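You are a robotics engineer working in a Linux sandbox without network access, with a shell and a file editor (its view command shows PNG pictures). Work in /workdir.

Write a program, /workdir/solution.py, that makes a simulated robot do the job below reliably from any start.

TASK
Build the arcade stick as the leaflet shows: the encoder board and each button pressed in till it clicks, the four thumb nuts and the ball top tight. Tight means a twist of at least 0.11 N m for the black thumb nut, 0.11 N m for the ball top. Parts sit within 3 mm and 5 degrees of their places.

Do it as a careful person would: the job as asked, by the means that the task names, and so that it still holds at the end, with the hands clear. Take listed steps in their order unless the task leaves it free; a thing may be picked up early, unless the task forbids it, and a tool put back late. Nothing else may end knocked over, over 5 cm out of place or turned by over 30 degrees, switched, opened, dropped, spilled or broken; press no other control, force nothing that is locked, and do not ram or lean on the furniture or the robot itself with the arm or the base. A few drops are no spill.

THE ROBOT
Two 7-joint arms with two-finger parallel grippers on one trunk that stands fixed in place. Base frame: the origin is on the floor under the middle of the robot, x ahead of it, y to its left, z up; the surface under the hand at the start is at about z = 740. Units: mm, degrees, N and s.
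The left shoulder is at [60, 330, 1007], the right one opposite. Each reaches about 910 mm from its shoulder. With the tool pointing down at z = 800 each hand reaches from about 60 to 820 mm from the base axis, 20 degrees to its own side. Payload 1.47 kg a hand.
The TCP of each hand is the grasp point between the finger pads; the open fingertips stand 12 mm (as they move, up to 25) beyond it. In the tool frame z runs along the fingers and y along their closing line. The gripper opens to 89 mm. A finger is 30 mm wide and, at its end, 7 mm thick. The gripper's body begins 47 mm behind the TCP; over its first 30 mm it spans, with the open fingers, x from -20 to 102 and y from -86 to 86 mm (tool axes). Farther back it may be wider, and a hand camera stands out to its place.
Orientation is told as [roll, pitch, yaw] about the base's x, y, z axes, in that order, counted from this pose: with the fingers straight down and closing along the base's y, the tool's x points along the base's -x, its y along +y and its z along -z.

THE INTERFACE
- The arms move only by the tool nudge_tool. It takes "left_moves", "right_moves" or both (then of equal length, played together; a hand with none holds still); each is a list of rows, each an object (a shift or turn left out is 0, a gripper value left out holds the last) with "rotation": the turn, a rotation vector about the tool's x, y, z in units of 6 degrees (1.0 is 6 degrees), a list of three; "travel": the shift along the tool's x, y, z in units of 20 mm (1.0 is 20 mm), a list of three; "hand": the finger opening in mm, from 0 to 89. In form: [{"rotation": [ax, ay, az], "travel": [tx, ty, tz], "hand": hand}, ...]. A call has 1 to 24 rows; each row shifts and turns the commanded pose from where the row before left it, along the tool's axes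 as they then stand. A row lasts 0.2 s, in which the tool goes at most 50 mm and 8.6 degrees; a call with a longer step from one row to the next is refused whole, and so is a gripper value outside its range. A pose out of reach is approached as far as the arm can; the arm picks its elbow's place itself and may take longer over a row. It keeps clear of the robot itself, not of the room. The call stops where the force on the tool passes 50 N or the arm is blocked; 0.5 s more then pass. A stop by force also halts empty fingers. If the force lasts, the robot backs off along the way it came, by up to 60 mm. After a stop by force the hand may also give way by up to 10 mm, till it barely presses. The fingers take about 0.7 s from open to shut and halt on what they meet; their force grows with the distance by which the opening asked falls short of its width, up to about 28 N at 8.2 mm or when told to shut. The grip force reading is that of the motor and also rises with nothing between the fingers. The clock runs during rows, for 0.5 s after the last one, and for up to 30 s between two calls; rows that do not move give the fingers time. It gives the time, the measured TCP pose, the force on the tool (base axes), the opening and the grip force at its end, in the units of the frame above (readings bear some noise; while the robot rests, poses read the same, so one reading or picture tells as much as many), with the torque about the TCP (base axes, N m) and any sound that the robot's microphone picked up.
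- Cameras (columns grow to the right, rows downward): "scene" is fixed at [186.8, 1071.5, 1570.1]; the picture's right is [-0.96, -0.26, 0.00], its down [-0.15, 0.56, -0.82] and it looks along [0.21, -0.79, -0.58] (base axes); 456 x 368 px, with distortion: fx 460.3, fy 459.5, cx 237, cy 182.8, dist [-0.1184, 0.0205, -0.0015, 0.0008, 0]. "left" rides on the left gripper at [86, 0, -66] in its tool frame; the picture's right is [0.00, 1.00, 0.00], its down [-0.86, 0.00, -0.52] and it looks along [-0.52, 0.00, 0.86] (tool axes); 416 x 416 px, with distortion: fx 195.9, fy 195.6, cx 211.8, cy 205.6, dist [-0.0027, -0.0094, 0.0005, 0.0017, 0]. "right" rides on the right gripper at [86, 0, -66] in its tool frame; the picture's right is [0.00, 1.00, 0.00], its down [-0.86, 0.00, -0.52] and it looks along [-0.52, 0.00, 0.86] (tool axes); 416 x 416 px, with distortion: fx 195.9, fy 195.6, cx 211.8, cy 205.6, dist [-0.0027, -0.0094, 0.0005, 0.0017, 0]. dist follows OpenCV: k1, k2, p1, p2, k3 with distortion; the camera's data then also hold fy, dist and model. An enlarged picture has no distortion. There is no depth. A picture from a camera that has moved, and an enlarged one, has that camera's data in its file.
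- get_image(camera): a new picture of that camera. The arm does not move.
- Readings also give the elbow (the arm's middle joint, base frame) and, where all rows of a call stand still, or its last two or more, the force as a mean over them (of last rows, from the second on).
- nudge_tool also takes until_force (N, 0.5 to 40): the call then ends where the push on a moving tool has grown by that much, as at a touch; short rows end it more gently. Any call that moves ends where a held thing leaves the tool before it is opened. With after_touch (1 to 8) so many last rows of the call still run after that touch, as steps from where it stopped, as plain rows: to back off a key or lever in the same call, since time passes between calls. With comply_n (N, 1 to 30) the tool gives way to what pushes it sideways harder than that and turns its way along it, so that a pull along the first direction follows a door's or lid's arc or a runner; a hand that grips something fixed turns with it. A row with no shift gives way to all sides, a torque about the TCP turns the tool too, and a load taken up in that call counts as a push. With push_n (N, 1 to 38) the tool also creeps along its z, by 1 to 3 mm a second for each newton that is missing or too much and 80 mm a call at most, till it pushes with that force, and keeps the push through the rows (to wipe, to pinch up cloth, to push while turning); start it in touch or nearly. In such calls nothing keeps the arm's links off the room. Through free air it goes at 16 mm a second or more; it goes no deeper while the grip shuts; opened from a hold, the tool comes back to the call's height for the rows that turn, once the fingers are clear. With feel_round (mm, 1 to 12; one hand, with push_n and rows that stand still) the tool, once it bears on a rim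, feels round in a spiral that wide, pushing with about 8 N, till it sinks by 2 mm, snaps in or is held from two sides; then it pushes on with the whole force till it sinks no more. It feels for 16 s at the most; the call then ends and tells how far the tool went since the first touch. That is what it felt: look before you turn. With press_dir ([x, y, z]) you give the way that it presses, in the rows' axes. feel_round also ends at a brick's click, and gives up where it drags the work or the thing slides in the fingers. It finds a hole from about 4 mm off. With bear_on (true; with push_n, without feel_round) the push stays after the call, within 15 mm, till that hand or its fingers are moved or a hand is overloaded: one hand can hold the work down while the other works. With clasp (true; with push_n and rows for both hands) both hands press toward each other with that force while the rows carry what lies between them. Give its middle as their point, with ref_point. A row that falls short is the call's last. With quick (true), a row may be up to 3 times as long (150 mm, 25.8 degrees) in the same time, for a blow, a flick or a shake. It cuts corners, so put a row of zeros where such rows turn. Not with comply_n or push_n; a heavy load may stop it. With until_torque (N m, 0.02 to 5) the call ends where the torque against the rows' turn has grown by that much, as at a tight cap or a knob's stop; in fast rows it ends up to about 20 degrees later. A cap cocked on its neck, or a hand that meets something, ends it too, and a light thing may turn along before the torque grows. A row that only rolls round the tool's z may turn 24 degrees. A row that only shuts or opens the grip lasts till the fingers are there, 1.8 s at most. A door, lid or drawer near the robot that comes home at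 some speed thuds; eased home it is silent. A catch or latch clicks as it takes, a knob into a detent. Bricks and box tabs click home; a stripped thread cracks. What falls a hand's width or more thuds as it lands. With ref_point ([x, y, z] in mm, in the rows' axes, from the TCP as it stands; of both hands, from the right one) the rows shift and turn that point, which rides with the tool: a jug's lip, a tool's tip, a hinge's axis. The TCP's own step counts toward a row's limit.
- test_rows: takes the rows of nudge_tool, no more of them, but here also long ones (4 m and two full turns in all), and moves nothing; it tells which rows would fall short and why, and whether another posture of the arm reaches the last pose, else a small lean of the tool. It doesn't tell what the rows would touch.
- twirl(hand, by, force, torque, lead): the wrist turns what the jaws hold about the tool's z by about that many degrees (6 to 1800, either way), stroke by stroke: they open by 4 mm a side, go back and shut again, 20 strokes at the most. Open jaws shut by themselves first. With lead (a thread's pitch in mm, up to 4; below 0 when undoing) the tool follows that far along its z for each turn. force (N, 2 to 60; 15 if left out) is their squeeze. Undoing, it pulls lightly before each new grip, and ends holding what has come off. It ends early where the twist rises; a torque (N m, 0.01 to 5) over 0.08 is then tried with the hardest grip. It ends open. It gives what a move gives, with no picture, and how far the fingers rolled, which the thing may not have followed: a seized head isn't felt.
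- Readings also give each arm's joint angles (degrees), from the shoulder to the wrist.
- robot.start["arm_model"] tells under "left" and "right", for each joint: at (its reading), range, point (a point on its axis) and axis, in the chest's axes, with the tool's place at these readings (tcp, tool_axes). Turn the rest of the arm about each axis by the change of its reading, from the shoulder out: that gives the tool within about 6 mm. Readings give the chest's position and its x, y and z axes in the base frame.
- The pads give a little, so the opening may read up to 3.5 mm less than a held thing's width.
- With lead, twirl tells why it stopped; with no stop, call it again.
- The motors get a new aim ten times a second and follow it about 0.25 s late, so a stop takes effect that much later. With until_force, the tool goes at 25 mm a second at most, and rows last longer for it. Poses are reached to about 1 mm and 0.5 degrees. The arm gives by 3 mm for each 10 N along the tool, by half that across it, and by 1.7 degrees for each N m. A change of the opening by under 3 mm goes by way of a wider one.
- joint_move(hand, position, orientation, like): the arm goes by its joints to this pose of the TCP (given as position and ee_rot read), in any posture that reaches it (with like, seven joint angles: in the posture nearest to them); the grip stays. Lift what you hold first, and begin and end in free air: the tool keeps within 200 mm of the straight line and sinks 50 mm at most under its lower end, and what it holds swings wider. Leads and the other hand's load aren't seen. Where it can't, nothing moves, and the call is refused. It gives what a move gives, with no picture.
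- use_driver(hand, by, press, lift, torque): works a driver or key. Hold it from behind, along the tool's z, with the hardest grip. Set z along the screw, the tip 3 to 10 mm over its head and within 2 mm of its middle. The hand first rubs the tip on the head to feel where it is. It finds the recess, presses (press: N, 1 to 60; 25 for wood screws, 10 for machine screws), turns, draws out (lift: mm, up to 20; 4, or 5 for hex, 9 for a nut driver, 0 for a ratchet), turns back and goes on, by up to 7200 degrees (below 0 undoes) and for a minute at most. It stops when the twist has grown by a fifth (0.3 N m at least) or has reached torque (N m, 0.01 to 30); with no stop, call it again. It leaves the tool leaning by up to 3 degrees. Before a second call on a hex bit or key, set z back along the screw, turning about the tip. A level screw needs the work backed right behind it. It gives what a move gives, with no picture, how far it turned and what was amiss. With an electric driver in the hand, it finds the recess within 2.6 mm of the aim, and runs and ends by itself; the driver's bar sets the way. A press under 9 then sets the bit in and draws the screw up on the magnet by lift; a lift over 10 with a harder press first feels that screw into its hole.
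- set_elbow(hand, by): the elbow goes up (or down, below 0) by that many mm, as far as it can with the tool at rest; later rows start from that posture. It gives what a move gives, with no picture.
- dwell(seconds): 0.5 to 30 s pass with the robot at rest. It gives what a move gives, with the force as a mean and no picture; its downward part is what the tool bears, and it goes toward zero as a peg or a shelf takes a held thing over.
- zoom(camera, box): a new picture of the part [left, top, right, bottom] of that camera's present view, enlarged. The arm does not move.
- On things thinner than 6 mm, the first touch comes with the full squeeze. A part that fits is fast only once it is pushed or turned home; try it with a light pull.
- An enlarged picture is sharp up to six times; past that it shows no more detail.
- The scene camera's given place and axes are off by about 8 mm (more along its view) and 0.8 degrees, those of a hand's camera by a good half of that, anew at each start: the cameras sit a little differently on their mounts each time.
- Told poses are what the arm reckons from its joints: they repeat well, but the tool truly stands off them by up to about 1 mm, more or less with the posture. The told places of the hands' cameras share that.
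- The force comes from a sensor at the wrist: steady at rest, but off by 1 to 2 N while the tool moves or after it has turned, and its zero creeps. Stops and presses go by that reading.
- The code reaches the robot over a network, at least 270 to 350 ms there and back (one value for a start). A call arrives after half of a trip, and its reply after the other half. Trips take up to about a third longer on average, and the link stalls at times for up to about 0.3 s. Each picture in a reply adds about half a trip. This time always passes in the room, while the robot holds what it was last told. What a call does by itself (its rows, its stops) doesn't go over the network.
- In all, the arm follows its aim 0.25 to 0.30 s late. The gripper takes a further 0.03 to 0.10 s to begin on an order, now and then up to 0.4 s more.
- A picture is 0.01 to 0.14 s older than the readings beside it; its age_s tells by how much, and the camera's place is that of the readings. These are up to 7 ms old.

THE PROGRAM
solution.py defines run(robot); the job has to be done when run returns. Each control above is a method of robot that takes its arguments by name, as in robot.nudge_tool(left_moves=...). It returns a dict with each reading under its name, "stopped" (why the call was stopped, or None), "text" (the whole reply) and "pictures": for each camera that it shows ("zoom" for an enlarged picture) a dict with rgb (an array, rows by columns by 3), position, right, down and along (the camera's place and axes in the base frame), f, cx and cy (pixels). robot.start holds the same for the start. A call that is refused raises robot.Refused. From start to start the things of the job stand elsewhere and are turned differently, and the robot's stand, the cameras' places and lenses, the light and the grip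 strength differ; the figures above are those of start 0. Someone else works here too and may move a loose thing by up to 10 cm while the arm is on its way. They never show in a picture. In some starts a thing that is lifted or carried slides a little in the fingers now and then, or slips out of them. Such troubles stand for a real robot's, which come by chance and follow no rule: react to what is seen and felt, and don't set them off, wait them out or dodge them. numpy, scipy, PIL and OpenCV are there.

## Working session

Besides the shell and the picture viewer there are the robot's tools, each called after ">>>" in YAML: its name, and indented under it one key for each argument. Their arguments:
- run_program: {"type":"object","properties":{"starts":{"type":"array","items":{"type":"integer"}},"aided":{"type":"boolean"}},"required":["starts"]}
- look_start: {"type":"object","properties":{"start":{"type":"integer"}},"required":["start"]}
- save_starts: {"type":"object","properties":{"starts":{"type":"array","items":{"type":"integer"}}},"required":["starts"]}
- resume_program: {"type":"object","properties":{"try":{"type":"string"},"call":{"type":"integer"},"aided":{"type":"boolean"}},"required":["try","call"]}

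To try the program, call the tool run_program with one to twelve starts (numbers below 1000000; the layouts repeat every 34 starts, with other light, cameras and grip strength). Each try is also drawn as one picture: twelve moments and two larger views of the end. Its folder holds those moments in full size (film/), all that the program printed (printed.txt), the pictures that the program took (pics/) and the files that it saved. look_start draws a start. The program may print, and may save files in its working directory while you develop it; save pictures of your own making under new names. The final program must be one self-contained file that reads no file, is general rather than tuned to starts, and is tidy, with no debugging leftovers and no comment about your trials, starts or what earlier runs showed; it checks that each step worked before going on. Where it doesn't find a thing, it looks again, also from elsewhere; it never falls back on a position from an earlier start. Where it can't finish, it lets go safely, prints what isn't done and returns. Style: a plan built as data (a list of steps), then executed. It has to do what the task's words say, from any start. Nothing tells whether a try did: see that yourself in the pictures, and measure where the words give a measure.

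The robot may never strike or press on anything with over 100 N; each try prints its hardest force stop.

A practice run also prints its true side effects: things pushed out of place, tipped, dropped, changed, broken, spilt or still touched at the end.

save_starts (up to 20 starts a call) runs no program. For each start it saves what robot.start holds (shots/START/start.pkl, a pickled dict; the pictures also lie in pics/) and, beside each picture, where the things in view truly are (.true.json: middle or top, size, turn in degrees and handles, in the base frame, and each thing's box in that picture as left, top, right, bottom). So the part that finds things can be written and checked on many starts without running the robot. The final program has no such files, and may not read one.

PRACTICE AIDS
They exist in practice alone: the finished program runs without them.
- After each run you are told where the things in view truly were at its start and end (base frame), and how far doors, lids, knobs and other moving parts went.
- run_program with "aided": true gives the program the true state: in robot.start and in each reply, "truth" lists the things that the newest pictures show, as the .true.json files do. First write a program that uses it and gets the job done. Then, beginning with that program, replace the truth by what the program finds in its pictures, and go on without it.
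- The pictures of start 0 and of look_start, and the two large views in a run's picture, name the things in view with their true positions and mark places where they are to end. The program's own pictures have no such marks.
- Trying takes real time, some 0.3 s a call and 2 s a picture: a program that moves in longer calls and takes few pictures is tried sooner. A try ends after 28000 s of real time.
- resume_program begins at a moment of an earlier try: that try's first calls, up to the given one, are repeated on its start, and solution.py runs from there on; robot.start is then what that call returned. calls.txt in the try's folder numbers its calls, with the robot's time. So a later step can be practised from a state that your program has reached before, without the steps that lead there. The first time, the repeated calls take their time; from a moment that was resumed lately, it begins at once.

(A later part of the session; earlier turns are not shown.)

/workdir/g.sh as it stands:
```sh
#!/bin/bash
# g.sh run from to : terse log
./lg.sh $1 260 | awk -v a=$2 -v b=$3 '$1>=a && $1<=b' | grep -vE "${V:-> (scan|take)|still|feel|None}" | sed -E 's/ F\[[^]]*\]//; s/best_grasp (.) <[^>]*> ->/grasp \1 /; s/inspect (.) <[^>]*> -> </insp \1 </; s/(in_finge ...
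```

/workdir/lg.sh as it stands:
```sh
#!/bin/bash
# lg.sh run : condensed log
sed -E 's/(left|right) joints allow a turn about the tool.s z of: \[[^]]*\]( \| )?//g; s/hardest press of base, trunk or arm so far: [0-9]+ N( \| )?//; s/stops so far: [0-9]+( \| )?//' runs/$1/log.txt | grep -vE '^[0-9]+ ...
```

View /workdir/runs/029_start60/film.png

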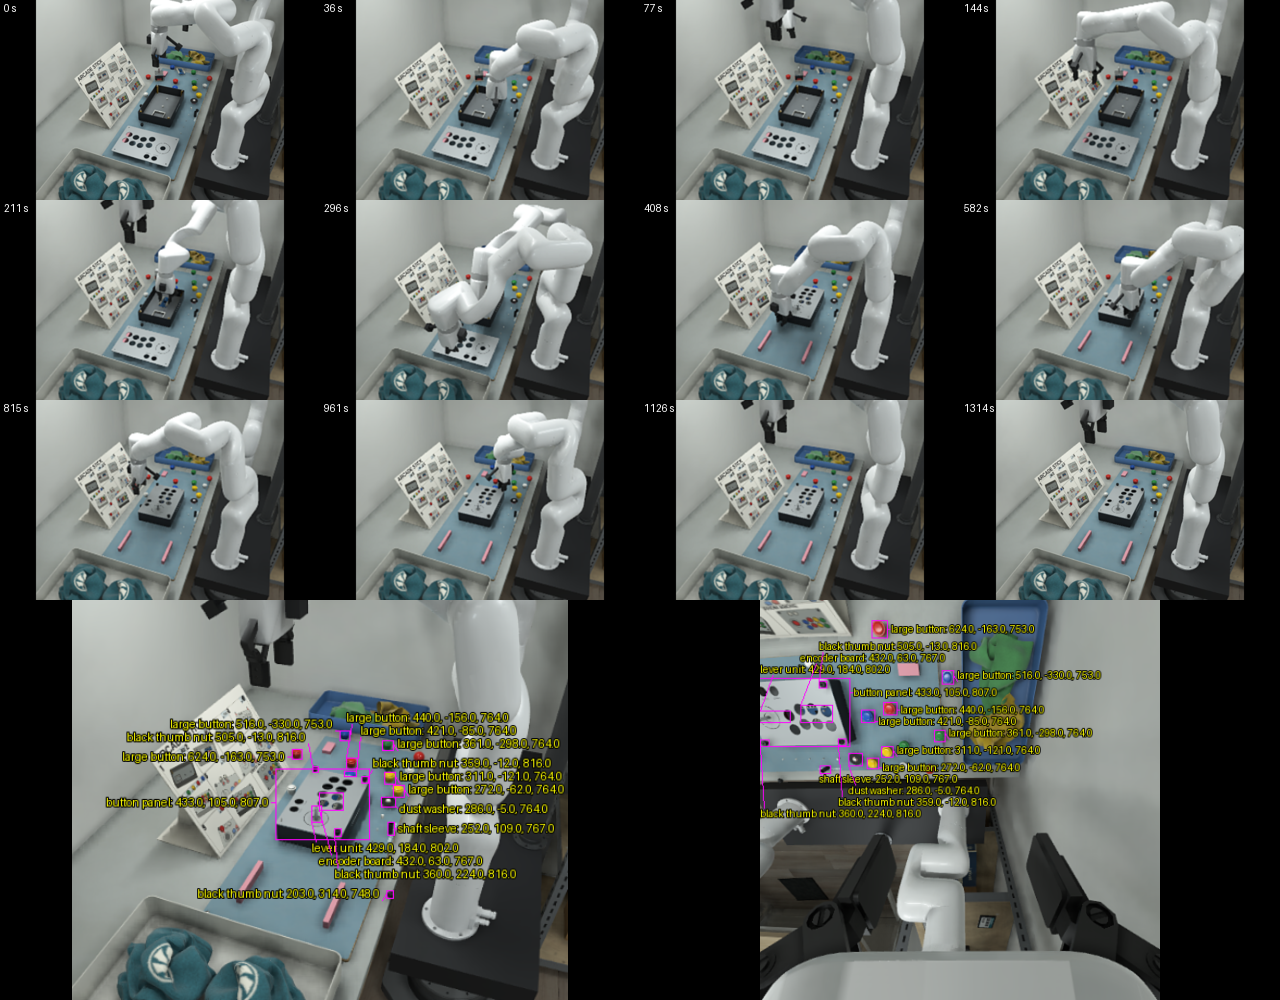

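View /workdir/my/m.png

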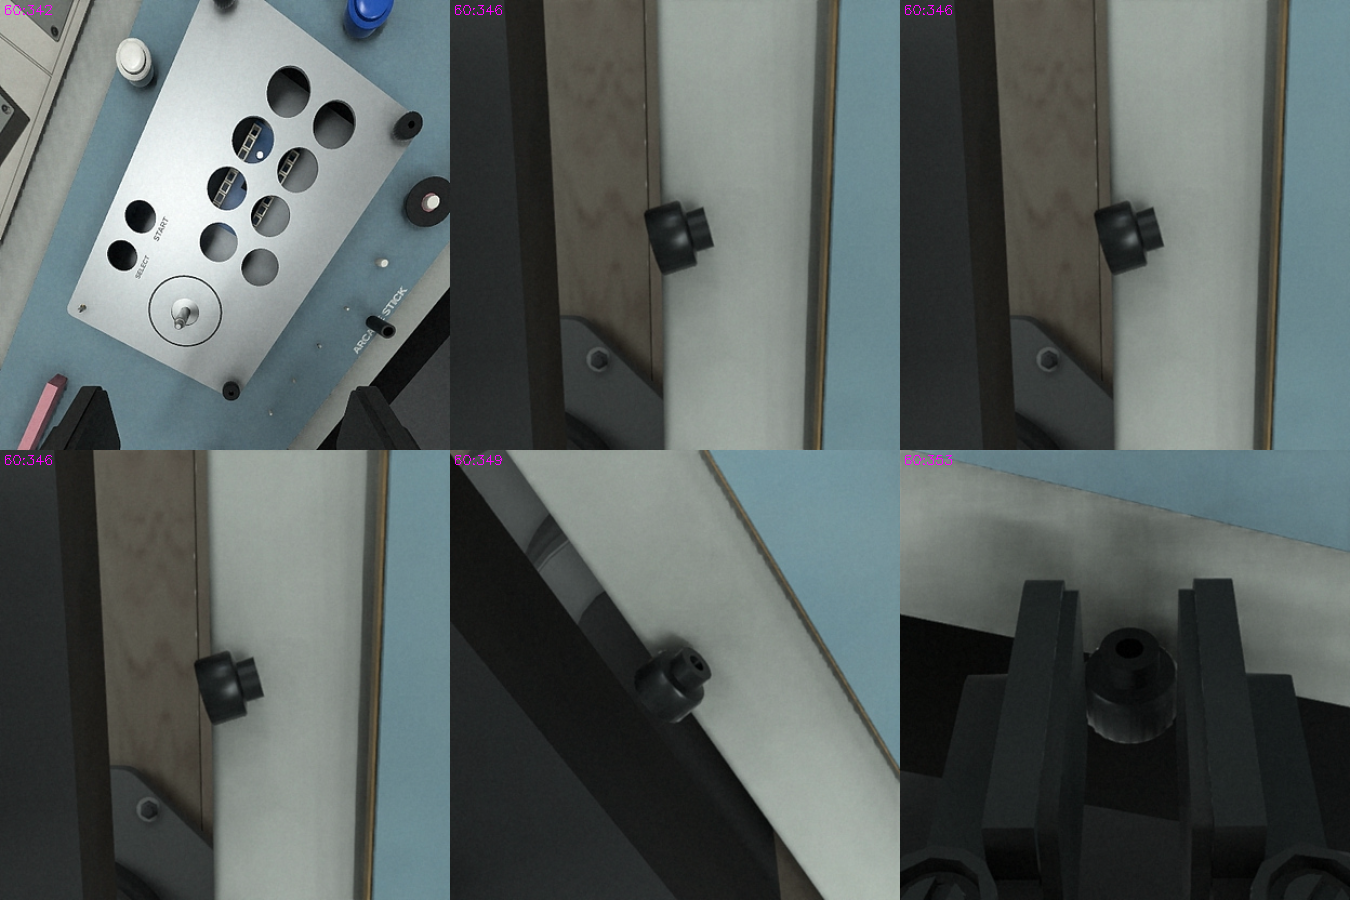

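```bash
cd /workdir; cat src/12_block.py src/15_kinds.py; cat src/80_plan.py
```

```text
@dataclass(eq=False)
class Block:
    """An obstacle that stands on the table: a rounded box up to the height of its pose."""
    pose: Pose
    half: tuple = (0.0, 0.0)
    radius: float = 0.0

    @property
    def top(self):
        return self.pose.p[2]

    def aside(self, points):
        beyond = np.abs((points - self.pose.p) @ self.pose.R[:, :2]) - self.half
        return norm(np.maximum(beyond, 0)) + np.minimum(beyond.max(-1), 0) - self.radius

    def distance(self, points):
        aside, above = self.aside(points), points[..., 2] - self.top
        return np.where((aside > 0) & (above > 0), np.hypot(aside, above), np.maximum(aside, above))


# ---------------------------------------------------------------- the parts

@dataclass(eq=False)
class Kind:
    """A part's shape about its middle, with the case's axes as it is fitted."""
    name: str
    size: tuple
    marks: np.ndarray       # edge samples, beside the outline of a round part
    profile: tuple = ()     # (radius, z) of a round part, from its foot up
    tilts: tuple = (0,)     # how it may lie, turned about its y
    symmetry: int = 0       # the turn after which it looks the same, if it is not round
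    grip_z: tuple = ()      # the best and the highest place for the fingertips
    waist: float = 1.0      # where the fingertips of two hands meet when it is handed over
    leans: bool = False     # it rests at any slant
    colours: tuple = ()     # what its colour may be taken for
    side_marks: tuple = ()  # edge samples of its side, for when it has fallen over

    def width(self, end):
        """Its width between fingers that hold its top (end 1) or its foot (end -1)."""
        return max((2 * radius for radius, z in self.profile if (z - self.waist) * end > 0.6), default=self.size[0])

    @cached_property
    def hull(self):
        if self.profile:
            return np.vstack([circle(0, 0, z, radius, 0, 24)[:, :3] for radius, z in self.profile])
        return np.vstack([corners(self.size[0] / 2, self.size[1] / 2, s * self.size[2] / 2) for s in (-1, 1)])

    @cached_property
    def rests(self):
        """The poses in which it can rest on a level at height 0."""
        poses = []
        for tilt in self.tilts:
            for yaw in range(0, 360 if tilt % 180 else self.symmetry or 1, 4 if self.symmetry else 15):
                axes = turn(Z * yaw) @ turn(Y * tilt)
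                poses.append(Pose(-Z * (self.hull @ axes[2]).min(), axes))
        return poses

    def edges(self, view, pose):
        """Its edge samples that the view can see, in its own frame."""
        eye = pose.inv(view.pose.p)
        if self.side_marks and pose.axis[2] < 0.95 and angle(eye, -X) < 65:
            return np.vstack([*self.side_marks] + [self.marks] * bool(angle(eye, Z) < 60))
        if not self.profile:
            return self.marks
        return placed(self.outline(round(angle(eye, Z)), 1.2 ** round(np.log(norm(eye)) / np.log(1.2))),
                      Pose(np.zeros(3), turn(Z * heading(eye))))

    @cache
    def outline(self, slant, distance):
        """The edge samples of a round part, as seen from that many degrees off its axis toward x."""
        eye = turn(Y * slant) @ Z * distance
        if self is BALL:
            radius = self.size[0] / 2
            return placed(circle(0, 0, 0, radius / np.sqrt(1 - (radius / norm(eye)) ** 2), 0, 60),
                          Pose(np.zeros(3), swing(Z, eye)))
        outline = [circle(0, 0, z, radius, 0, 36) for radius, z in self.profile]
        for (r0, z0), (r1, z1) in zip(self.profile, self.profile[1:]):
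            cosine = (r0 + (r1 - r0) * (eye[2] - z0) / max(z1 - z0, 1e-3)) / max(norm(eye[:2]), 1e-3)
            for side in (-1, 1) if abs(cosine) < 1 else ():
                out = turn(Z * (heading(eye) + side * np.degrees(np.arccos(cosine))))[:, 0]
                outline.append(line(out * r0 + Z * z0, out * r1 + Z * z1, int(12 * (z1 - z0) / self.size[0])))
        outline = np.vstack(outline)
        return np.vstack([outline[self.in_the_open(outline, eye, 1)], self.marks[self.in_the_open(self.marks, eye, -0.03)]])

    def in_the_open(self, edges, eye, until):
        """Whether the sight line to each sample misses the body, up to until times its size beyond it."""
        steps = np.linspace(-1, until, 70)[:, None, None] * max(self.size)
        points = edges[:, :3] + unit(edges[:, :3] - eye) * steps
        radii, heights = np.transpose(self.profile)
        return (norm(points[..., :2]) > np.interp(points[..., 2], heights, radii, 0, 0) - 0.15).all(0)


def rings(*circles):
    return np.vstack([circle(0, 0, z, radius, 0, count) for radius, z, count in circles])


def button(name, radius, colours):
    foot, flange, cap = radius - 2.9, radius + 1.6, radius - 2.4
    profile = ((foot, -13), (radius - 0.2, -8), (radius - 0.2, 5.1), (flange, 5.2), (flange, 6.9),
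               (cap, 7), (cap, 12), (radius - 9, 13))
    marks = rings((foot, -13, 32), (flange, 7.1, 32), (cap + 0.4, 8.2, 32))
    return Kind(name, (2 * flange, 2 * flange, 26), marks, profile, (0, 82, 137, 180), grip_z=(0.5, 6.1), colours=colours)


LARGE = button("large button", 15, tuple(LARGE_HOLES))
SMALL = button("small button", 12, ("white", "gray"))
NUT = Kind("thumb nut", (16, 16, 14), rings((2.2, 7, 12), (7.3, 7, 16), (2.2, -7, 12), (4.6, -7, 16)),
           ((4.6, -7), (4.6, -2.1), (7.5, -2), (7.8, 6.4), (7.3, 7)), (0, 54, 90, 180),
           grip_z=(-3, 1), waist=-1.7, colours=("black", "gray"))
SLEEVE = Kind("shaft sleeve", (14, 14, 33), rings((5, 16.5, 20), (5, -16.5, 20)), ((7, -16.5), (7, 16.5)),
              (0, 90), grip_z=(4, 9), colours=("black", "gray"))
WASHER = Kind("dust washer", (42, 42, 2), rings((7.6, 1, 14)), ((21, -1), (21, 1)), (0, 35),
              grip_z=(-3.5, -1.6), waist=0, colours=("black", "gray"))
BALL = Kind("ball top", (34.7, 34.7, 34.7), rings((17.3, 0, 40)),
            tuple((17.3 * np.cos(a), 17.3 * np.sin(a)) for a in np.linspace(-1.5, 1.5, 7)),
            grip_z=(-9, -4), waist=-1, colours=("red",))
LEVER = Kind("lever unit", (52, 52, 48),
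             np.vstack([rectangle(0, 0, 24, 26, 26, 0, 16)] + [circle(*c, 2.6, 0, 8) for c in corners(20, 20, 24.5)]),
             tilts=(0, 26, 58, 90, 108, 124), symmetry=90, grip_z=(10, 16),
             side_marks=(*(line(vec(-26, -26, z), vec(-26, 26, z), 10) for z in (-24, -17, 19, 23.5)),
                         *(line(vec(-24, y, -17), vec(-24, y, 19), 10) for y in (-24, 24)),
                         *(line(vec(0, y, 30), vec(0, y, 56), 8) for y in (-4.5, 4.5)),
                         placed(rectangle(-8.7, 0, 26, 5.7, 14, 0, 5, 1), Pose(np.zeros(3), turn(Y * -90)))))
BOARD = Kind("encoder board", (44, 88, 17),
             np.vstack([rectangle(0, 0, -0.8, 7, 7, 0, 6, 1)]
                       + [line(vec(-13, y, -1.8), vec(13, y, -1.8), 8) for y in (-44, 44)]
                       + [line(vec(x, -38, 8.5), vec(x, 38, 8.5), 16) for x in (-22, -15, 15, 22)]
                       + [line(vec(x - 3.5, y, 8.5), vec(x + 3.5, y, 8.5), 4) for x, y, _ in corners(18.5, 38)]),
             tilts=(0, 14, 46), symmetry=180, grip_z=(-0.5, 4), leans=True)
OPEN_CASE = Kind("open case", (170, 260, 0),
                 np.vstack([rectangle(0, 0, 0, *np.subtract(CASE_HALF, wall), 0, 40, 12) for wall in (0, 3)]))
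CLOSED_CASE = Kind("closed case", (170, 260, 0), rectangle(0, 0, 0, *CASE_HALF, 0, 40, 12))
LEVER_SEAT = Kind("lever's seat", (60, 60, 0), rectangle(*SHAFT, -33, 30, 30, 0), symmetry=360)
PANEL = Kind("button panel", (170, 260, 3),
             np.vstack([rectangle(0, 0, 1.5, *CASE_HALF, 0, 20, 12), circle(*SHAFT, 1.5, 11.7, 0, 20)]
                       + [circle(*hole, 1.5, 15, 0, 12) for holes in LARGE_HOLES.values() for hole in holes]
                       + [circle(*hole, 1.5, 12, 0, 20) for hole in SMALL_HOLES]), symmetry=360)

# For the parts that there is only one of: where they may lie level, and the colours that they show in any pose.
SINGLE_LEVELS = {PANEL: (MAT + 22, MAT + 4), LEVER: (MAT, TABLE), BOARD: (MAT + 3,), WASHER: (MAT + 12.5, MAT - 4, DECK)}
SINGLE_COLOURS = {BOARD: ("black", "blue"), LEVER: ("black", "gray", "white", "red"), WASHER: ("black", "gray")}


# ---------------------------------------------------------------- the plan

@dataclass(eq=False)
class Fit:
    """How a kind of part goes in. Heights count from where it ends."""
    z: float            # of its middle, in the case's frame
    actions: tuple
    entry: float = 0    # where it can first touch its seat
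    caught: float = 0   # under this it has gone in
    deepest: float = 0  # how far the hand takes it
    lead: float = 0     # its thread's pitch
    rubs: bool = False  # its fit is so close that it is rubbed round on the rim


@dataclass(eq=False)
class Step:
    title: str
    actions: tuple
    kind: Kind = None
    colour: str = ""
    seat: Pose = None
    fit: Fit = None


PRESSED = Fit(-2.35, (Builder.insert, Builder.let_go, Builder.press), entry=18.4, caught=14.8, deepest=12.4)
FITS = {
    BOARD: Fit(-39.3, (Builder.insert, Builder.snap_held, Builder.let_go, Builder.look_over), 8, 2.5, -2),
    LEVER: Fit(-26, (Builder.insert, Builder.let_go, Builder.look_over), entry=17, caught=8, deepest=-3),
    PANEL: Fit(1.5, (Builder.lay_panel, Builder.feel_panel)),
    NUT: Fit(10, (Builder.insert, Builder.tighten), entry=9, caught=6.3, deepest=1, lead=0.7),
    LARGE: PRESSED,
    SMALL: PRESSED,
    SLEEVE: Fit(15, (Builder.insert, Builder.let_go, Builder.look_over), entry=43.5, caught=8, deepest=-2, rubs=True),
    WASHER: Fit(4, (Builder.insert, Builder.let_go, Builder.look_over), entry=39, caught=20, deepest=3.5),
    BALL: Fit(49.1, (Builder.insert, Builder.tighten), entry=10.4, caught=9.1, deepest=4, lead=1.0),
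}


def fitting(kind, place, colour=""):
    fit = FITS[kind]
    title = f"fit the {colour + ' ' * bool(colour)}{kind.name} at {place}"
    return Step(title, fit.actions + (Builder.follow_case,), kind, colour, Pose(vec(*place, fit.z)), fit)


PLAN = [
    Step("find the case and the parts", (Builder.get_ready, Builder.survey)),
    fitting(BOARD, (0, -42)),
    fitting(LEVER, SHAFT),
    fitting(PANEL, (0, 0)),
    *(fitting(NUT, stud) for stud in STUDS),
    *(fitting(LARGE, hole, colour) for colour, holes in LARGE_HOLES.items() for hole in holes),
    *(fitting(SMALL, hole) for hole in SMALL_HOLES),
    fitting(SLEEVE, SHAFT),
    fitting(WASHER, SHAFT),
    fitting(BALL, SHAFT),
]
ATTEMPTS = 8


def perform(builder, step):
    """Does the step's actions. One that fails is tried again; if the part has gone astray, all are."""
    actions = list(step.actions)
    for builder.attempt in range(ATTEMPTS):
        try:
            if builder.attempt and builder.room:
                builder.recover()
            while actions:
                actions[0](builder, step)
                actions.pop(0)
            return True
        except Trouble as trouble:
            print(f"{step.title}: {trouble}")
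            if isinstance(trouble, Lost):
                break
            if isinstance(trouble, Missing):
                builder.room.fitted.pop(step, None)
                builder.room.changed.append(trouble.place)
                actions = list(step.actions)
    return False


def run(robot):
    builder = Builder(robot)
    undone = list(PLAN)
    while undone and perform(builder, undone[0]):
        undone.pop(0)
    try:
        if builder.room:
            builder.recover()
            for arm in builder.arms:
                builder.park(arm)
    except Trouble as trouble:
        print(f"the hands could not be drawn back: {trouble}")
    print("not done: " + "; ".join(step.title for step in undone) if undone else "the arcade stick is built")
```

```bash
cd /workdir; V='> (scan|take)|None|move_case|recover' W=130 ./g.sh 029_start54 710 790; V='> (scan|take)|None|move_case|recover' W=130 ./g.sh 029_start59 595 700
```

```text
710 1856s ===== green large button at (8, -97) cpu 141
715 1866s insp R <green large [541.7 -386. 756. ] t82 0.58> 
715 1866s grasp R G([541.3 -367.7 772.5]y-88.6t8 c2.2 gap1.6 o41) 
718 1876s feel R [541.2 -363.5 802.3]y-88.6t8 -> 1.05 at [-0.3 0.1 1. ]
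719 1876s still (v719) [-0.3 1.6 0. ] 0.65
722 1883s feel R [541.3 -367.7 772.5]y-88.6t8 -> 4.37 at [0.4 0.5 4.4]
722 1883s !! green large button at (8, -97): the fingers met something beside the large button
735 1908s insp R <green large [541.6 -386. 756. ] t82 0.61> 
735 1908s grasp R G([541.1 -367.6 772.5]y-88.6t8 c10.2 gap1.6 o41) 
738 1918s feel R [541. -363.5 802.3]y-88.6t8 -> 0.95 at [-0.4 -0.6 0.9]
739 1918s still (v739) [-0.1 2. 0. ] 0.68
742 1924s feel R [541.1 -367.6 772.5]y-88.6t8 -> 4.48 at [0.4 1.2 4.4]
742 1924s !! green large button at (8, -97): the fingers met something beside the large button
755 1949s insp R <green large [541.7 -386. 756. ] t82 0.58> 
755 1949s grasp R G([541.2 -367.6 772.5]y-88.5t8 c18.2 gap1.6 o41) 
758 1959s feel R [541.1 -363.5 802.3]y-88.5t8 -> 1.55 at [-0.4 -0.2 1.5]
759 1959s still (v759) [-0.1 2.2 0. ] 0.66
762 1966s feel R [541.2 -367.6 772.5]y-88.5t8 -> 4.57 at [1. 0.4 4.6]
762 1966s !! green large button at (8, -97): the fingers met something beside the large button
775 1991s insp R <green large [541.7 -385.8 756. ] t82 0.57> 
775 1991s grasp R G([541.7 -385.8 775.1]y-178.7t0 c26.3 gap-0.9 o31) 
777 1998s feel R [541.7 -385.8 805.1]y-178.7t0 -> 0.25 at [0.1 -0.1 0.2]
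778 1998s still (v778) [1.3 -0.1 0. ] 0.50
780 2004s feel R [541.7 -385.8 775.1]y-178.7t0 -> 0.45 at [0.3 0.4 0.4]
782 2007s > set_down R
782 2007s > carry R [456.1 -136.8 816.6]y-180.0t0
784 2014s feel R [456.1 -136.8 800.6]y-180.0t0 -> -0.40 at [-0.4 0.7 -0.4]
786 2019s feel R [456.1 -136.8 778.6]y-180.0t0 -> 8.00 at [0.3 0.5 8. ]

595 1541s ===== red large button at (14, -23) cpu 83
601 1550s insp R <red large [618.5 -387.4 756.2] t82 0.41> 
601 1550s grasp R G([620.7 -369.1 772.7]y-96.9t8 c3.4 gap1.0 o41) 
604 1560s feel R [621.2 -365. 802.5]y-96.9t8 -> 0.85 at [-0.3 0.6 0.8]
605 1560s still (v605) [0.5 -0.6 0. ] 0.75
608 1567s feel R [620.7 -369.1 772.7]y-96.9t8 -> 4.84 at [0.4 0.9 4.8]
608 1567s !! red large button at (14, -23): the fingers met something beside the large button
621 1590s insp R <red large [618.5 -387.1 756.2] t82 0.43> 
621 1590s grasp R G([620.8 -368.8 772.7]y-97.2t8 c12.6 gap0.6 o41) 
624 1600s feel R [621.4 -364.7 802.5]y-97.2t8 -> 0.35 at [0.2 0.8 0.3]
625 1600s still (v625) [0.3 -0.9 0. ] 0.74
628 1606s feel R [620.8 -368.8 772.7]y-97.2t8 -> 4.72 at [0.1 0.1 4.8]
628 1606s !! red large button at (14, -23): the fingers met something beside the large button
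641 1628s insp R <red large [618.3 -387. 756.2] t82 0.44> 
641 1628s grasp R G([620.5 -368.7 772.7]y-97.0t8 c20.5 gap0.6 o41) 
644 1638s feel R [621. -364.6 802.5]y-97.0t8 -> 0.45 at [0.5 0.1 0.4]
645 1638s still (v645) [0.3 -1.3 0. ] 0.70
648 1644s feel R [620.5 -368.7 772.7]y-97.0t8 -> 4.81 at [-0.1 0.7 4.8]
648 1644s !! red large button at (14, -23): the fingers met something beside the large button
661 1668s insp R <red large [618.5 -387.2 756.2] t82 0.40> 
661 1668s grasp R G([620.7 -369. 772.7]y-97.0t8 c27.9 gap0.8 o41) 
664 1678s feel R [621.3 -364.8 802.5]y-97.0t8 -> -0.35 at [0. 0.3 -0.4]
665 1678s still (v665) [0.3 -0.6 0. ] 0.74
668 1684s feel R [620.7 -369. 772.7]y-97.0t8 -> 5.07 at [0.1 0.5 5.1]
668 1684s !! red large button at (14, -23): the fingers met something beside the large button
681 1706s insp R <red large [618.4 -387. 756.2] t82 0.40> 
681 1706s grasp R G([607.5 -385.6 775.3]y173.0t0 c32.3 gap-1.7 o31) 
683 1714s feel R [607.5 -385.6 805.3]y173.0t0 -> 0.45 at [0.7 -0.2 0.4]
684 1714s still (v684) [0.3 0. 0. ] 0.47
686 1719s feel R [607.5 -385.6 775.3]y173.0t0 -> 0.25 at [-0.2 0.4 0.2]
688 1722s > set_down R
688 1722s > carry R [495.3 -168.9 818. ]y-180.0t0
690 1729s feel R [495.3 -168.9 802. ]y-180.0t0 -> 0.31 at [0.4 0.8 0.3]
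692 1733s feel R [495.3 -168.9 780. ]y-180.0t0 -> 8.51 at [-0. -0.3 8.5]
698 1741s insp R <red large [506.6 -167.8 767.2] t82 0.55> 
698 1741s grasp R G([506.7 -149.5 783.7]y-90.2t8 c0.4 gap6.3 o41) 
```

```bash
cd /workdir; cat src/70_builder.py
```

```text
# ---------------------------------------------------------------- fitting parts

TIGHT, TIGHT_ENOUGH = 0.16, 0.13    # N m; the task asks for 0.11
STROKE = 105                        # how far the wrist rolls to each side of its middle when it screws
PANEL_ENDS = ((-50, 95, DECK), (50, -100, DECK))
WIGGLES = [np.zeros(3)] + [turn(Z * 137.5 * k) @ X * 0.55 * np.sqrt(k + 1) for k in range(1, 15)]


class Builder(Handler):
    """The actions that the plan's steps are made of."""

    def __init__(self, robot):
        super().__init__(robot)
        self.worker = self.arms[0]      # the arm that fits the present part

    def get_ready(self, _):
        self.room = Room(self.find_case(), self.arms)
        first, second = (self.calibrate(arm) for arm in self.arms)
        if norm(first.p - second.p) > 3:
            raise Trouble("the two cameras do not agree on the case")
        self.room = Room(between(first, second, 99, 99, 2)[0], self.arms)
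        for arm, case in zip(self.arms, (first, second)):
            arm.skew = self.room.case.inv @ case

    def survey(self, _):
        for viewpoint in SURVEY:
            self.scan(*viewpoint)

    def insert(self, step):
        """Fetches the part and lowers it into its seat. The hand keeps hold."""
        if self.attempt:
            self.follow_case(step)
        arm, goal = self.fetch(step)
        fit, self.worker = step.fit, arm
        part = replace(arm.held, pose=self.room.case @ step.seat)
        try:
            self.carry(arm, goal + Z * (fit.entry + 14))
            arm.home_in(goal + Z * (fit.entry + 14), step=8)
            self.check_hold(arm)
            self.feel_in(arm, goal, fit)
        except Missing:
            if norm((arm.pose.p - goal.p)[:2]) > (35 if step.kind in (LEVER, WASHER) else 6):
                raise
            part.score = 0.5        # it has fallen, and may well be in its seat
        self.room.fitted[step] = part

    def feel_in(self, arm, goal, fit):
        """Lowers the hand to the goal, trying round about whenever the part meets a rim."""
        if arm.feel(goal + Z * (fit.entry + 4), step=3, force=3) > 2:
            self.room.changed.append(goal.p)
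            raise Trouble(f"something is in the {arm.held.kind.name}'s way")
        arm.clicked, height, middle, tries = False, fit.entry + 1, goal, 0
        while height > fit.caught and not arm.clicked:
            if tries == len(WIGGLES):
                raise Trouble(f"the {arm.held.kind.name} does not go in")
            aim, before = middle + WIGGLES[tries], height
            arm.home_in(aim + Z * (height + 2.5), step=3)
            height = fit.deepest + arm.feel(aim + Z * fit.deepest, step=1.5 if fit.entry > 30 else 1)
            for rubbing in ({}, {"feel_round": 3}):
                if fit.rubs and height > fit.caught and tries % 3 == 0:
                    arm.play([{}] * 3, push_n=6, **rubbing)
                    height = (arm.pose.p - goal.p)[2]
                    aim = Pose(arm.pose.p - Z * height, goal.R)
            middle, tries = (aim, 1) if height < before - 4 else (middle, tries + 1)

    def push_home(self, arm):
        """Presses harder and harder till there is a click; tells whether there was one."""
        for force in (9, 16, 24, 32):
            if not arm.clicked:
                arm.play([{}] * 3, push_n=force)
        return arm.clicked

    def snap_held(self, step):
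        arm = self.worker
        if not arm.held:
            raise Missing(f"the {step.kind.name} is no longer in the hand", arm.pose.p)
        arm.play([{}] * 3, push_n=8)
        if not self.push_home(arm):
            raise Missing(f"the {step.kind.name} did not click", arm.pose.p)

    def let_go(self, _):
        if self.worker.held:
            self.worker.release(7)
        self.worker.go(self.worker.aim + Z * 22, step=6)

    def top_of(self, step):
        return (self.room.case @ self.worker.skew @ step.seat)(Z * step.kind.size[2] / 2)

    def press(self, step):
        """Presses a button that lies in its hole with the shut fingers."""
        arm, top = self.worker, self.top_of(step)
        if not -2 < self.probe(self.use(arm), top, 15, 3) < 17:
            raise Missing("the button is not in its hole", top)
        clicked = self.push_home(arm)
        proud = (arm.pose(Z * fingertip(0)) - top)[2]
        self.rise(arm)
        if proud > 3:
            raise Missing("the button does not go into its hole", top)
        if not clicked and proud > 0.3:
            raise Trouble("the button did not click")

    def tighten(self, step):
        """Screws the part down till it is tight, and feels that it has come all the way."""
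        arm, top, kind = self.worker, self.top_of(step), step.kind
        if not arm.held:
            self.grip_on_thread(arm, step)
        tight = self.screw(arm, top, step.fit.lead)
        arm.go(arm.aim + Z * kind.size[2], step=8)
        proud = self.probe(arm, top, 9, 3)
        if proud < -2.5:
            raise Missing(f"the {kind.name} is not on its thread", top)
        if proud > (1.8 if tight else step.fit.caught - 2):
            self.unscrew(arm, step)
        if proud > 1.8 or not tight:
            raise Trouble(f"the {kind.name} has not run home")

    def unscrew(self, arm, step):
        """Turns a part back that sits askew on its thread, and takes it off if it comes with a light pull."""
        self.grip_on_thread(arm, step)
        for _ in range(3):
            arm.roll(STROKE - arm.chain.wrist_roll(arm.joints))
            arm.call("twirl", hand=arm.name, by=-2 * STROKE, force=30, lead=-step.fit.lead)
            arm.release(8)
        kind, width = step.kind, step.kind.width(1)
        arm.take(Thing(kind, Pose(arm.pose(Z * (fingertip(width) + kind.grip_z[0]))), kind.colours[0], SURE), width)
        if arm.feel(arm.aim + Z * 12, step=2, force=4) < 2:
            raise Missing(f"the {kind.name} sat askew on its thread", arm.pose.p)
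        arm.release(8)

    def screw(self, arm, top, lead):
        """Turns what is between the fingers, stroke by stroke, about the upright through top; tells if it became tight."""
        arm.held, torque, height = None, TIGHT, arm.pose.p[2]
        for _ in range(22):
            by = float(STROKE - arm.chain.wrist_roll(arm.joints))
            if by > 20:
                strokes = arm.call("twirl", hand=arm.name, by=by, force=15, torque=torque, lead=lead)["strokes"]
                if "torque asked for" in arm.text or arm.opening < 4:
                    return arm.opening > 4
                if strokes > 2:     # the fingers slide on it even with their hardest grip
                    torque = max(TIGHT_ENOUGH, torque - 0.015)
                height = min(height, arm.pose.p[2])
                centred = Pose(vec(*top[:2], height), swing(arm.aim.axis, -Z) @ arm.aim.R)
                if norm(centred.p - arm.pose.p) > 1.6 or centred.turn_to(arm.pose) > 1:
                    arm.go(centred, step=2)
            arm.roll(-STROKE - arm.chain.wrist_roll(arm.joints))
        return False

    def grip_on_thread(self, arm, step):
        kind, top = step.kind, self.top_of(step)
        proud = self.probe(self.use(arm), top, 12, 3)
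        if not -2.5 < proud < step.fit.entry + 2:
            raise Missing(f"the {kind.name} is not on its thread", top)
        tips = top + Z * (proud + kind.grip_z[0] - kind.size[2] / 2)
        pose = Pose(tips + Z * fingertip(kind.width(1)), down(heading(tips - arm.chain.shoulder) + 180))
        self.travel(arm, pose + Z * (kind.size[2] + 5), opening=kind.width(1) + 9)
        arm.feel(pose, step=3, force=3)

    def look_over(self, step):
        """Sees from two sides that the part sits in its seat."""
        expected = self.room.fitted[step]
        seen = self.inspect(self.worker, expected) or self.inspect(self.other(self.worker), expected)
        if seen and (norm(seen.pose.p - expected.pose.p) > 3.5 or angle(seen.pose.axis, Z) > 6):
            self.room.settle(seen)
        elif seen or expected.score == SURE:
            return
        raise Missing(f"the {step.kind.name} does not sit in its seat", expected.pose.p)

    def follow_case(self, _):
        self.watch_case(self.worker)

    def lay_panel(self, step):
        """Lays the panel on the case, unless it has stayed there from an attempt that was given up."""
        if self.attempt:
            self.follow_case(step)
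        seat = self.room.case @ step.seat
        if not self.attempt or self.probe(self.worker, self.room.case(PANEL_ENDS[0]), 13, 3) < -2.5:
            self.bring_panel(seat)
        self.room.loose = [thing for thing in self.room.loose if thing.kind is not PANEL]
        self.room.fitted[step] = Thing(PANEL, seat, score=SURE)

    def bring_panel(self, seat):
        """Carries the panel between both hands over the lever and lowers it on the studs."""
        for _ in range(6):
            panel, over = self.find(PANEL, ""), seat + Z * 62
            lifted = Pose(vec(*panel.pose.p[:2], over.p[2]), turn(Z * panel.pose.yaw))
            route = [panel.pose, lifted, *between(lifted, over, 100, 30), seat]
            clasp = Clasp(self.arms, panel.pose, route, self.room.blocks(panel))
            if not any(self.clear_way(panel, clasp.tool(arm), clasp.hooks[arm].opening) for arm in self.arms):
                break
        try:
            self.hook_on(clasp, panel)
            self.carry_panel(clasp, lifted, over, seat)
        finally:
            self.unhook(clasp)

    def hook_on(self, clasp, panel):
        for arm in sorted(self.arms, key=lambda arm: arm.parked):
            self.travel(arm, clasp.tool(arm, gap=25), panel, clasp.hooks[arm].opening)
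        for arm in self.arms:
            arm.go(self.room.above(clasp.tool(arm)), step=10)
            arm.feel(clasp.tool(arm) + Z * 30, step=5, force=4)
        seen = clasp.sight(panel.pose)
        if seen.score < 0.25 or norm(seen.pose.p - panel.pose.p) > 3:
            raise Missing("the panel is no longer where it was seen", panel.pose.p)
        for arm in self.arms:
            arm.home_in(clasp.tool(arm) + Z * 18, step=5)
            if arm.feel(clasp.tool(arm), step=2, force=3) > 1.8:
                raise Trouble("a finger met something beside the panel")
        clasp.go(panel.pose, clasp.SHUT, 1)

    def carry_panel(self, clasp, lifted, over, seat):
        start = clasp.panel
        try:
            clasp.go(start + Z * 10, clasp.SHUT, 2)
            if not clasp.bears_panel():
                raise Trouble("the panel did not come up with the hands")
            clasp.carry(lifted, over)
            for height, step in ((22, 5), (14, 2)):
                seen = clasp.sight(clasp.panel)
                if seen.score < 0.25:
                    raise Trouble("the panel is not seen between the hands")
                goal = seat @ seen.pose.inv @ clasp.panel
                clasp.go(Pose(vec(*goal.p[:2], clasp.panel.p[2]), goal.R), clasp.SHUT, 2)
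                clasp.go(goal + Z * height, clasp.SHUT, step)
            for wiggle, low_enough in zip(WIGGLES, np.linspace(9.3, 13.5, 8)):
                clasp.lower(goal + wiggle + Z * 5.5, 0.7, 3)
                if clasp.panel.p[2] < goal.p[2] + low_enough:
                    return
                clasp.go(goal + wiggle + Z * 12.5, clasp.SHUT, 2)
            raise Trouble("the panel does not go on the studs")
        except Trouble:
            if norm((clasp.panel.p - start.p)[:2]) > 10:
                clasp.carry(Pose(vec(*clasp.panel.p[:2], over.p[2]), clasp.panel.R), lifted)
            clasp.lower(start, 4, 6)
            raise

    def unhook(self, clasp):
        if clasp.gap < clasp.OPEN:
            clasp.go(clasp.panel + Z * 0.5, clasp.OPEN + 2, 1)
        for arm in self.arms:
            self.rise(arm)
        for arm in self.arms:
            arm.go(arm.aim + unit((arm.aim.p - clasp.panel.p) * [1, 1, 0]) * 25 + Y * 70 * arm.side + Z * 60)
        self.worker = self.use(self.arms[0])

    def feel_panel(self, _):
        """Feels that both ends of the panel lie on the rim, and rubs an end down that has stayed on its studs."""
        for point in self.room.case(PANEL_ENDS):
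            proud = self.probe(self.worker, point, 13, 3)
            if proud < -2.5:
                raise Missing("the panel is not on the case", point)
            if proud > 1.5:
                self.worker.play([{}] * 3, push_n=6, feel_round=4)
                raise Trouble("the panel did not lie flat")
```

```bash
cd /workdir; grep -h REFUSED runs/02[4-9]_*/log.txt | sed -E 's/^[0-9]+ [0-9]+s +//; s/it found no way there; nothing moved//' | sort | uniq -c | sort -rn | head -40; cat x_self.py | head -40; ls runs | grep 024; cat dbg.py
```

```text
     12 REFUSED joint_move  [203. 313. 883.] [ -0.  -0. -74.]
      8 REFUSED joint_move  [ 210. -237.  885.] [0. 8. 0.]
      6 REFUSED joint_move  [211. 263. 886.] [  -0.   13. -150.]
      6 REFUSED joint_move  [180. 211. 886.] [ -0.  13. 180.]
      6 REFUSED joint_move  [175. 193. 886.] [ -0.  13. 180.]
      6 REFUSED joint_move  [175. 178. 887.] [ -0.  13. 180.]
      6 REFUSED joint_move  [169. 190. 887.] [  -0.   13. -150.]
      6 REFUSED joint_move  [167. 174. 886.] [  -0.   13. -150.]
      6 REFUSED joint_move  [166. 196. 887.] [ -0.  13. 180.]
      6 REFUSED joint_move  [159. 204. 886.] [   0.   13. -120.]
      6 REFUSED joint_move  [159. 197. 886.] [   0.   13. -120.]
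      6 REFUSED joint_move  [151. 153. 886.] [ -0.  13. 180.]
      6 REFUSED joint_move  [ 302. -149.  885.] [  -0.   55. -120.]
      6 REFUSED joint_move  [ 148. -196.  886.] [ -0.  13. 180.]
      5 REFUSED joint_move  [ 410. -370. 1307.] [ -0.  -0. 180.]
      4 REFUSED joint_move  [204. 314. 883.] [ -0.  -0. -74.]
      4 REFUSED joint_move  [ 210. -237.  885.] [-0.  8.  0.]
      4 REFUSED joint_move  [ 210. -236.  885.] [-0.  8.  1.]
      4 REFUSED joint_move  [ 147. -180.  886.] [ -0.  13. 180.]
      2 REFUSED joint_move  [414. -83. 898.] [ -0.  -0. 180.]
      1 REFUSED joint_move  [180. 211. 956.] [ -0.  13. 180.]
      1 REFUSED joint_move  [175. 193. 956.] [ -0.  13. 180.]
      1 REFUSED joint_move  [167. 174. 956.] [  -0.   13. -150.]
      1 REFUSED joint_move  [159. 170. 886.] [   0.   13. -120.]
      1 REFUSED joint_move  [ 474. -143.  886.] [ -0.  13. 180.]
      1 REFUSED joint_move  [ 463. -134.  899.] [ -0.  -0. 180.]
      1 REFUSED joint_move  [ 463. -134.  898.] [ -0.  -0. 180.]
      1 REFUSED joint_move  [ 463. -133.  898.] [ -0.  -0. 180.]
      1 REFUSED joint_move  [ 462. -187.  896.] [ -0.  -0. 180.]
      1 REFUSED joint_move  [ 414. -223.  946.] [  0.  90. -90.]
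      1 REFUSED joint_move  [ 414. -135.  896.] [ -0.  -0. 180.]
      1 REFUSED joint_move  [ 414. -133.  899.] [ -0.  -0. 180.]
      1 REFUSED joint_move  [ 413. -136.  901.] [ -0.  -0. 180.]
      1 REFUSED joint_move  [ 302. -149.  955.] [  -0.   55. -120.]
      1 REFUSED joint_move  [ 199. -197.  887.] [ -0.  13. 180.]
      1 REFUSED joint_move  [ 190. -179.  886.] [ -0.  13. 120.]
      1 REFUSED joint_move  [ 147. -180.  956.] [ -0.  13. 180.]

def run(robot):
    f=open('log.txt','w'); np.set_printoptions(suppress=True)
    L,R=Arm(robot,'left'),Arm(robot,'right')
    def test(a,poses):
        try: t=robot.test_rows(**{f"{a.name}_moves":rows_of([a.aim]+poses)})['text']
        except robot.Refused as e: return 'REFUSED '+str(e)
        return t
    for P,M in ((L,R),(R,L)):
        s=P.side
        M.swing_to(Pose(vec(400,-s*450,1100),down(180)))
        for k,(b,r,z) in enumerate(((53 if s>0 else 25,336,1107),(30,380,1250),(5,350,1330),(80 if s>0 else 45,320,1200),(15,520,1200))):
            try: P.swing_to(Pose(vec(*(P.chain.shoulder+turn(Z*s*b)@X*r)[:2],z),down(180+s*b)))
            except Trouble as e: print('park',b,r,z,e,file=f); continue
            print('PARK',P.name,b,r,z,P.joints,file=f)
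            if k==0: M.swing_to(Pose(vec(330,s*60,950),down(180)))
            for z in (760,930):
                out=[]
                for bb in (-70,-45,-25,-5,15):
                    rs=np.arange(284,100,-8)
                    t=test(M,[Pose(vec(*(P.chain.shoulder+turn(Z*s*bb)@X*q)[:2],z),down(180)) for q in rs])
                    if k==0 and bb==-5: print(t,file=f)
                    m=re.search(r'rows? (\d+)[^;()]*other arm',t); out.append((bb,int(rs[int(m.group(1))-1]) if m else t[:60]))
                print(z,out,file=f,flush=True)
        for z in (760,860,950):
            for lean in (0,20):
                for yaw in (180,90,20):
                    rs=np.arange(340,110,-10)
                    t=test(M,[Pose(vec(*(M.chain.shoulder+turn(Z*s*30)@X*q)[:2],z),turn(Z*s*30)@turn(Y*lean)@down(yaw)) for q in rs])
                    print('own',M.name,z,lean,yaw,t[:230].replace('\n',' '),file=f,flush=True)
        M.swing_to(Pose(vec(400,-s*450,1100),down(180)))
024_start11
024_start13
024_start16
024_start21
024_start22
024_start24
024_start28
024_start3
024_start32
024_start33
024_start7
024_start8


import pickle, time as _t, traceback as _tb, os as _os
_run=run
class _D: n=0; last={}; views=[]; f=None; truth=[]; b=None; depth=0
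def _fmt(x):
    if isinstance(x,Thing): return f"<{x.colour} {x.kind.name.split()[0]} {x.pose.p.round(1)} t{angle(x.pose.axis,Z):.0f} {x.score:.2f}>"
    if isinstance(x,Pose): return f"{x.p.round(1)}y{x.yaw:.1f}t{min(angle(x.axis,Z),angle(x.axis,-Z)):.0f}"
    if isinstance(x,Grasp): return f"G({_fmt(x.pose)} c{x.cost:.1f} gap{x.gap:.1f} o{x.opening:.0f})"
    if isinstance(x,Arm): return x.name[0].upper()
    if isinstance(x,Kind): return x.name
    if isinstance(x,Step): return x.title
    if isinstance(x,View): return f"v{x.n}"
    if isinstance(x,np.ndarray): return str(x.round(1))
    if isinstance(x,(list,tuple)): return '('+','.join(map(_fmt,x[:6]))+')' if len(x)<9 else '..'
    if isinstance(x,(float,np.floating)): return f"{x:.2f}"
    if isinstance(x,(int,str,bool,np.bool_,type(None))): return str(x)
    return ''
def _log(*a): print(_D.n,f"{_D.last.get('time_s',0):.0f}s",*a,file=_D.f,flush=True)
def _true(p):
    ts=[t for t in _D.truth or [] if norm(p-t['centre'])<25]
    return ' '.join(f"TRUE[{t['name'].split()[-1]} {(p-t['centre']).round(1)} t{t['tilt']}]" for t in ts)
def _wrap(o,k,pre=False):
    g=o[k] if isinstance(o,dict) else getattr(o,k)
    def f(*a,**kw):
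        s=' '.join(filter(None,map(_fmt,a[:2] if k=='best_grasp' else a)))
        if pre: _log('>',k,s)
        r=g(*a,**kw)
        if not pre: _log(k,s,'->',_fmt(r),_true(r.pose.p) if isinstance(r,Thing) else '',(f"at {(a[0].pose.p-a[1].p).round(1)} F{_D.last[a[0].name+'_wrist_force']} j3={a[0].joints[2]:.0f}" if k=='feel' else f'o={a[0].opening}' if k=='take' else ''))
        return r
    o.__setitem__(k,f) if isinstance(o,dict) else setattr(o,k,f)
def _state(b):
    r=b.room; th=lambda t:(t.kind.name,t.pose.p,t.pose.R,t.colour,float(t.score))
    return dict(case=(r.case.p,r.case.R),mat=(r.mat.p,r.mat.R),loose=[th(t) for t in r.loose],fitted={s.title:th(t) for s,t in r.fitted.items()},arms={a.name:(a.mount,a.camera_bias,a.parked,(a.skew.p,a.skew.R)) for a in b.arms},n=_D.n,truth=_D.truth,
        lens={a.name:{k:b.arms[0].robot.start['pictures'][a.name][k] for k in('f','cx','cy')} for a in b.arms})
def _restore(b,st):
    K={k.name:k for k in FITS}; th=lambda t:Thing(K[t[0]],Pose(np.array(t[1]),np.array(t[2])),t[3],t[4])
    b.room=Room(Pose(*map(np.array,st['mat'])),b.arms); b.room.case=Pose(*map(np.array,st['case'])); b.room.loose=[th(t) for t in st['loose']]
    b.room.fitted={s:th(st['fitted'][s.title]) for s in PLAN if s.title in st['fitted']}
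    for a in b.arms: m,c,a.parked,k=st['arms'][a.name]; a.skew=Pose(*map(np.array,k)); a.mount,a.camera_bias=np.array(m),np.array(c)
def run(robot):
    global print
    np.set_printoptions(suppress=True); _D.f=open('log.txt','w'); _p=print; G=run.__globals__; states={}; vf=open('views.pkl','wb'); st=G.get('_RESUME')
    def print(*a,file=None,**k):
        if file: _p(*a,file=file,**k)
        else: _log('!!',*a)
    if st:
        _D.n=st['n']; robot.start['pictures']={k:dict(v,rgb=np.zeros((416,416,3))) for k,v in st['lens'].items()}
    class P:
        def __getattr__(_,k):
            if k in('start','Refused'): return getattr(robot,k)
            def f(**kw):
                try: r=getattr(robot,k)(**kw)
                except robot.Refused as e: _log('   REFUSED',k,str(e)[:60],np.round(kw.get('position',0)),np.round(kw.get('orientation',0))); raise
                finally: _D.n+=1
                if k=='zoom': _D.pic=r['pictures']['zoom']; _D.truth=r.get('truth')
                else:
                    _D.last=r; ex=[l for l in r['text'].split('\n') if l.strip() and not l.startswith(('left_','right_','chest','time_s','left joints allow','right joints allow','stops so far','hardest press')) and 'by as much as was asked' not in l]
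                    if ex or k=='twirl': _log('  ',k,' | '.join(ex)[:260],f"by={kw['by']:.0f} tq={kw.get('torque')} j3={r[kw['hand']+'_joint angles'][2]} j7={r[kw['hand']+'_joint angles'][6]} {r[kw['hand']+'_position']}" if k=='twirl' else '')
                    if _D.b and _D.b.room:
                        g=[(vec(*r[a.name+'_elbow'][:2])-a.chain.corner).min() for a in _D.b.arms]
                        if min(g)<90: _log('   ELBOW',k,g)
                return r
            return f
    look=Arm.look
    def lk(a,*x):
        v=look(a,*x); v.n=_D.n; p=_D.pic
        pickle.dump(dict(n=v.n,png=cv2.imencode('.jpg',np.array(p['rgb']),[1,97,7,0x111111])[1].tobytes(),f=p['f'],cx=p['cx'],cy=p['cy'],tool=(v.tool.p,v.tool.R),tcp=(a.pose.p,a.pose.R),mount=a.mount,arm=a.name,truth=_D.truth),vf); vf.flush(); return v
    Arm.look=lk
    for o,ks,pre in ((G,'best_grasp in_fingers with_hole',0),(Finder,'inspect probe calibrate find_case',0),(Finder,'scan',1),(Arm,'feel',0),(Arm,'take',0),(Clasp,'sight move',0),(Room,'move_case',1),(Handler,'hand_over set_down recover carry look_under',1)):
        for k in ks.split(): _wrap(o,k,pre)
    cs=Handler.check_still_there; rf=refine
    def cst(s,a,t):
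        def r(*x): q=rf(*x); _log('still',_fmt(x[0]),(q.pose.p-t.pose.p).round(1),_fmt(q.score)); return q
        G['refine']=r
        try: return cs(s,a,t)
        finally: G['refine']=rf
    Handler.check_still_there=cst
    pf=perform
    def perf(b,step):
        _D.b=b
        if st and not b.room: _restore(b,st)
        if st and (step.title in st['fitted'] or step is PLAN[0]): return True
        if b.room: states[step.title]=_state(b); pickle.dump(states,open('states.pkl','wb'))
        _log('=====',step.title,f'cpu {_t.process_time():.0f}'); return pf(b,step)
    G['perform']=perf
    try: _run(P())
    except Exception: _log('CRASH',_tb.format_exc()); _p('CRASH',_tb.format_exc()[-300:])
    _log(f'end cpu {_t.process_time():.0f}')
```

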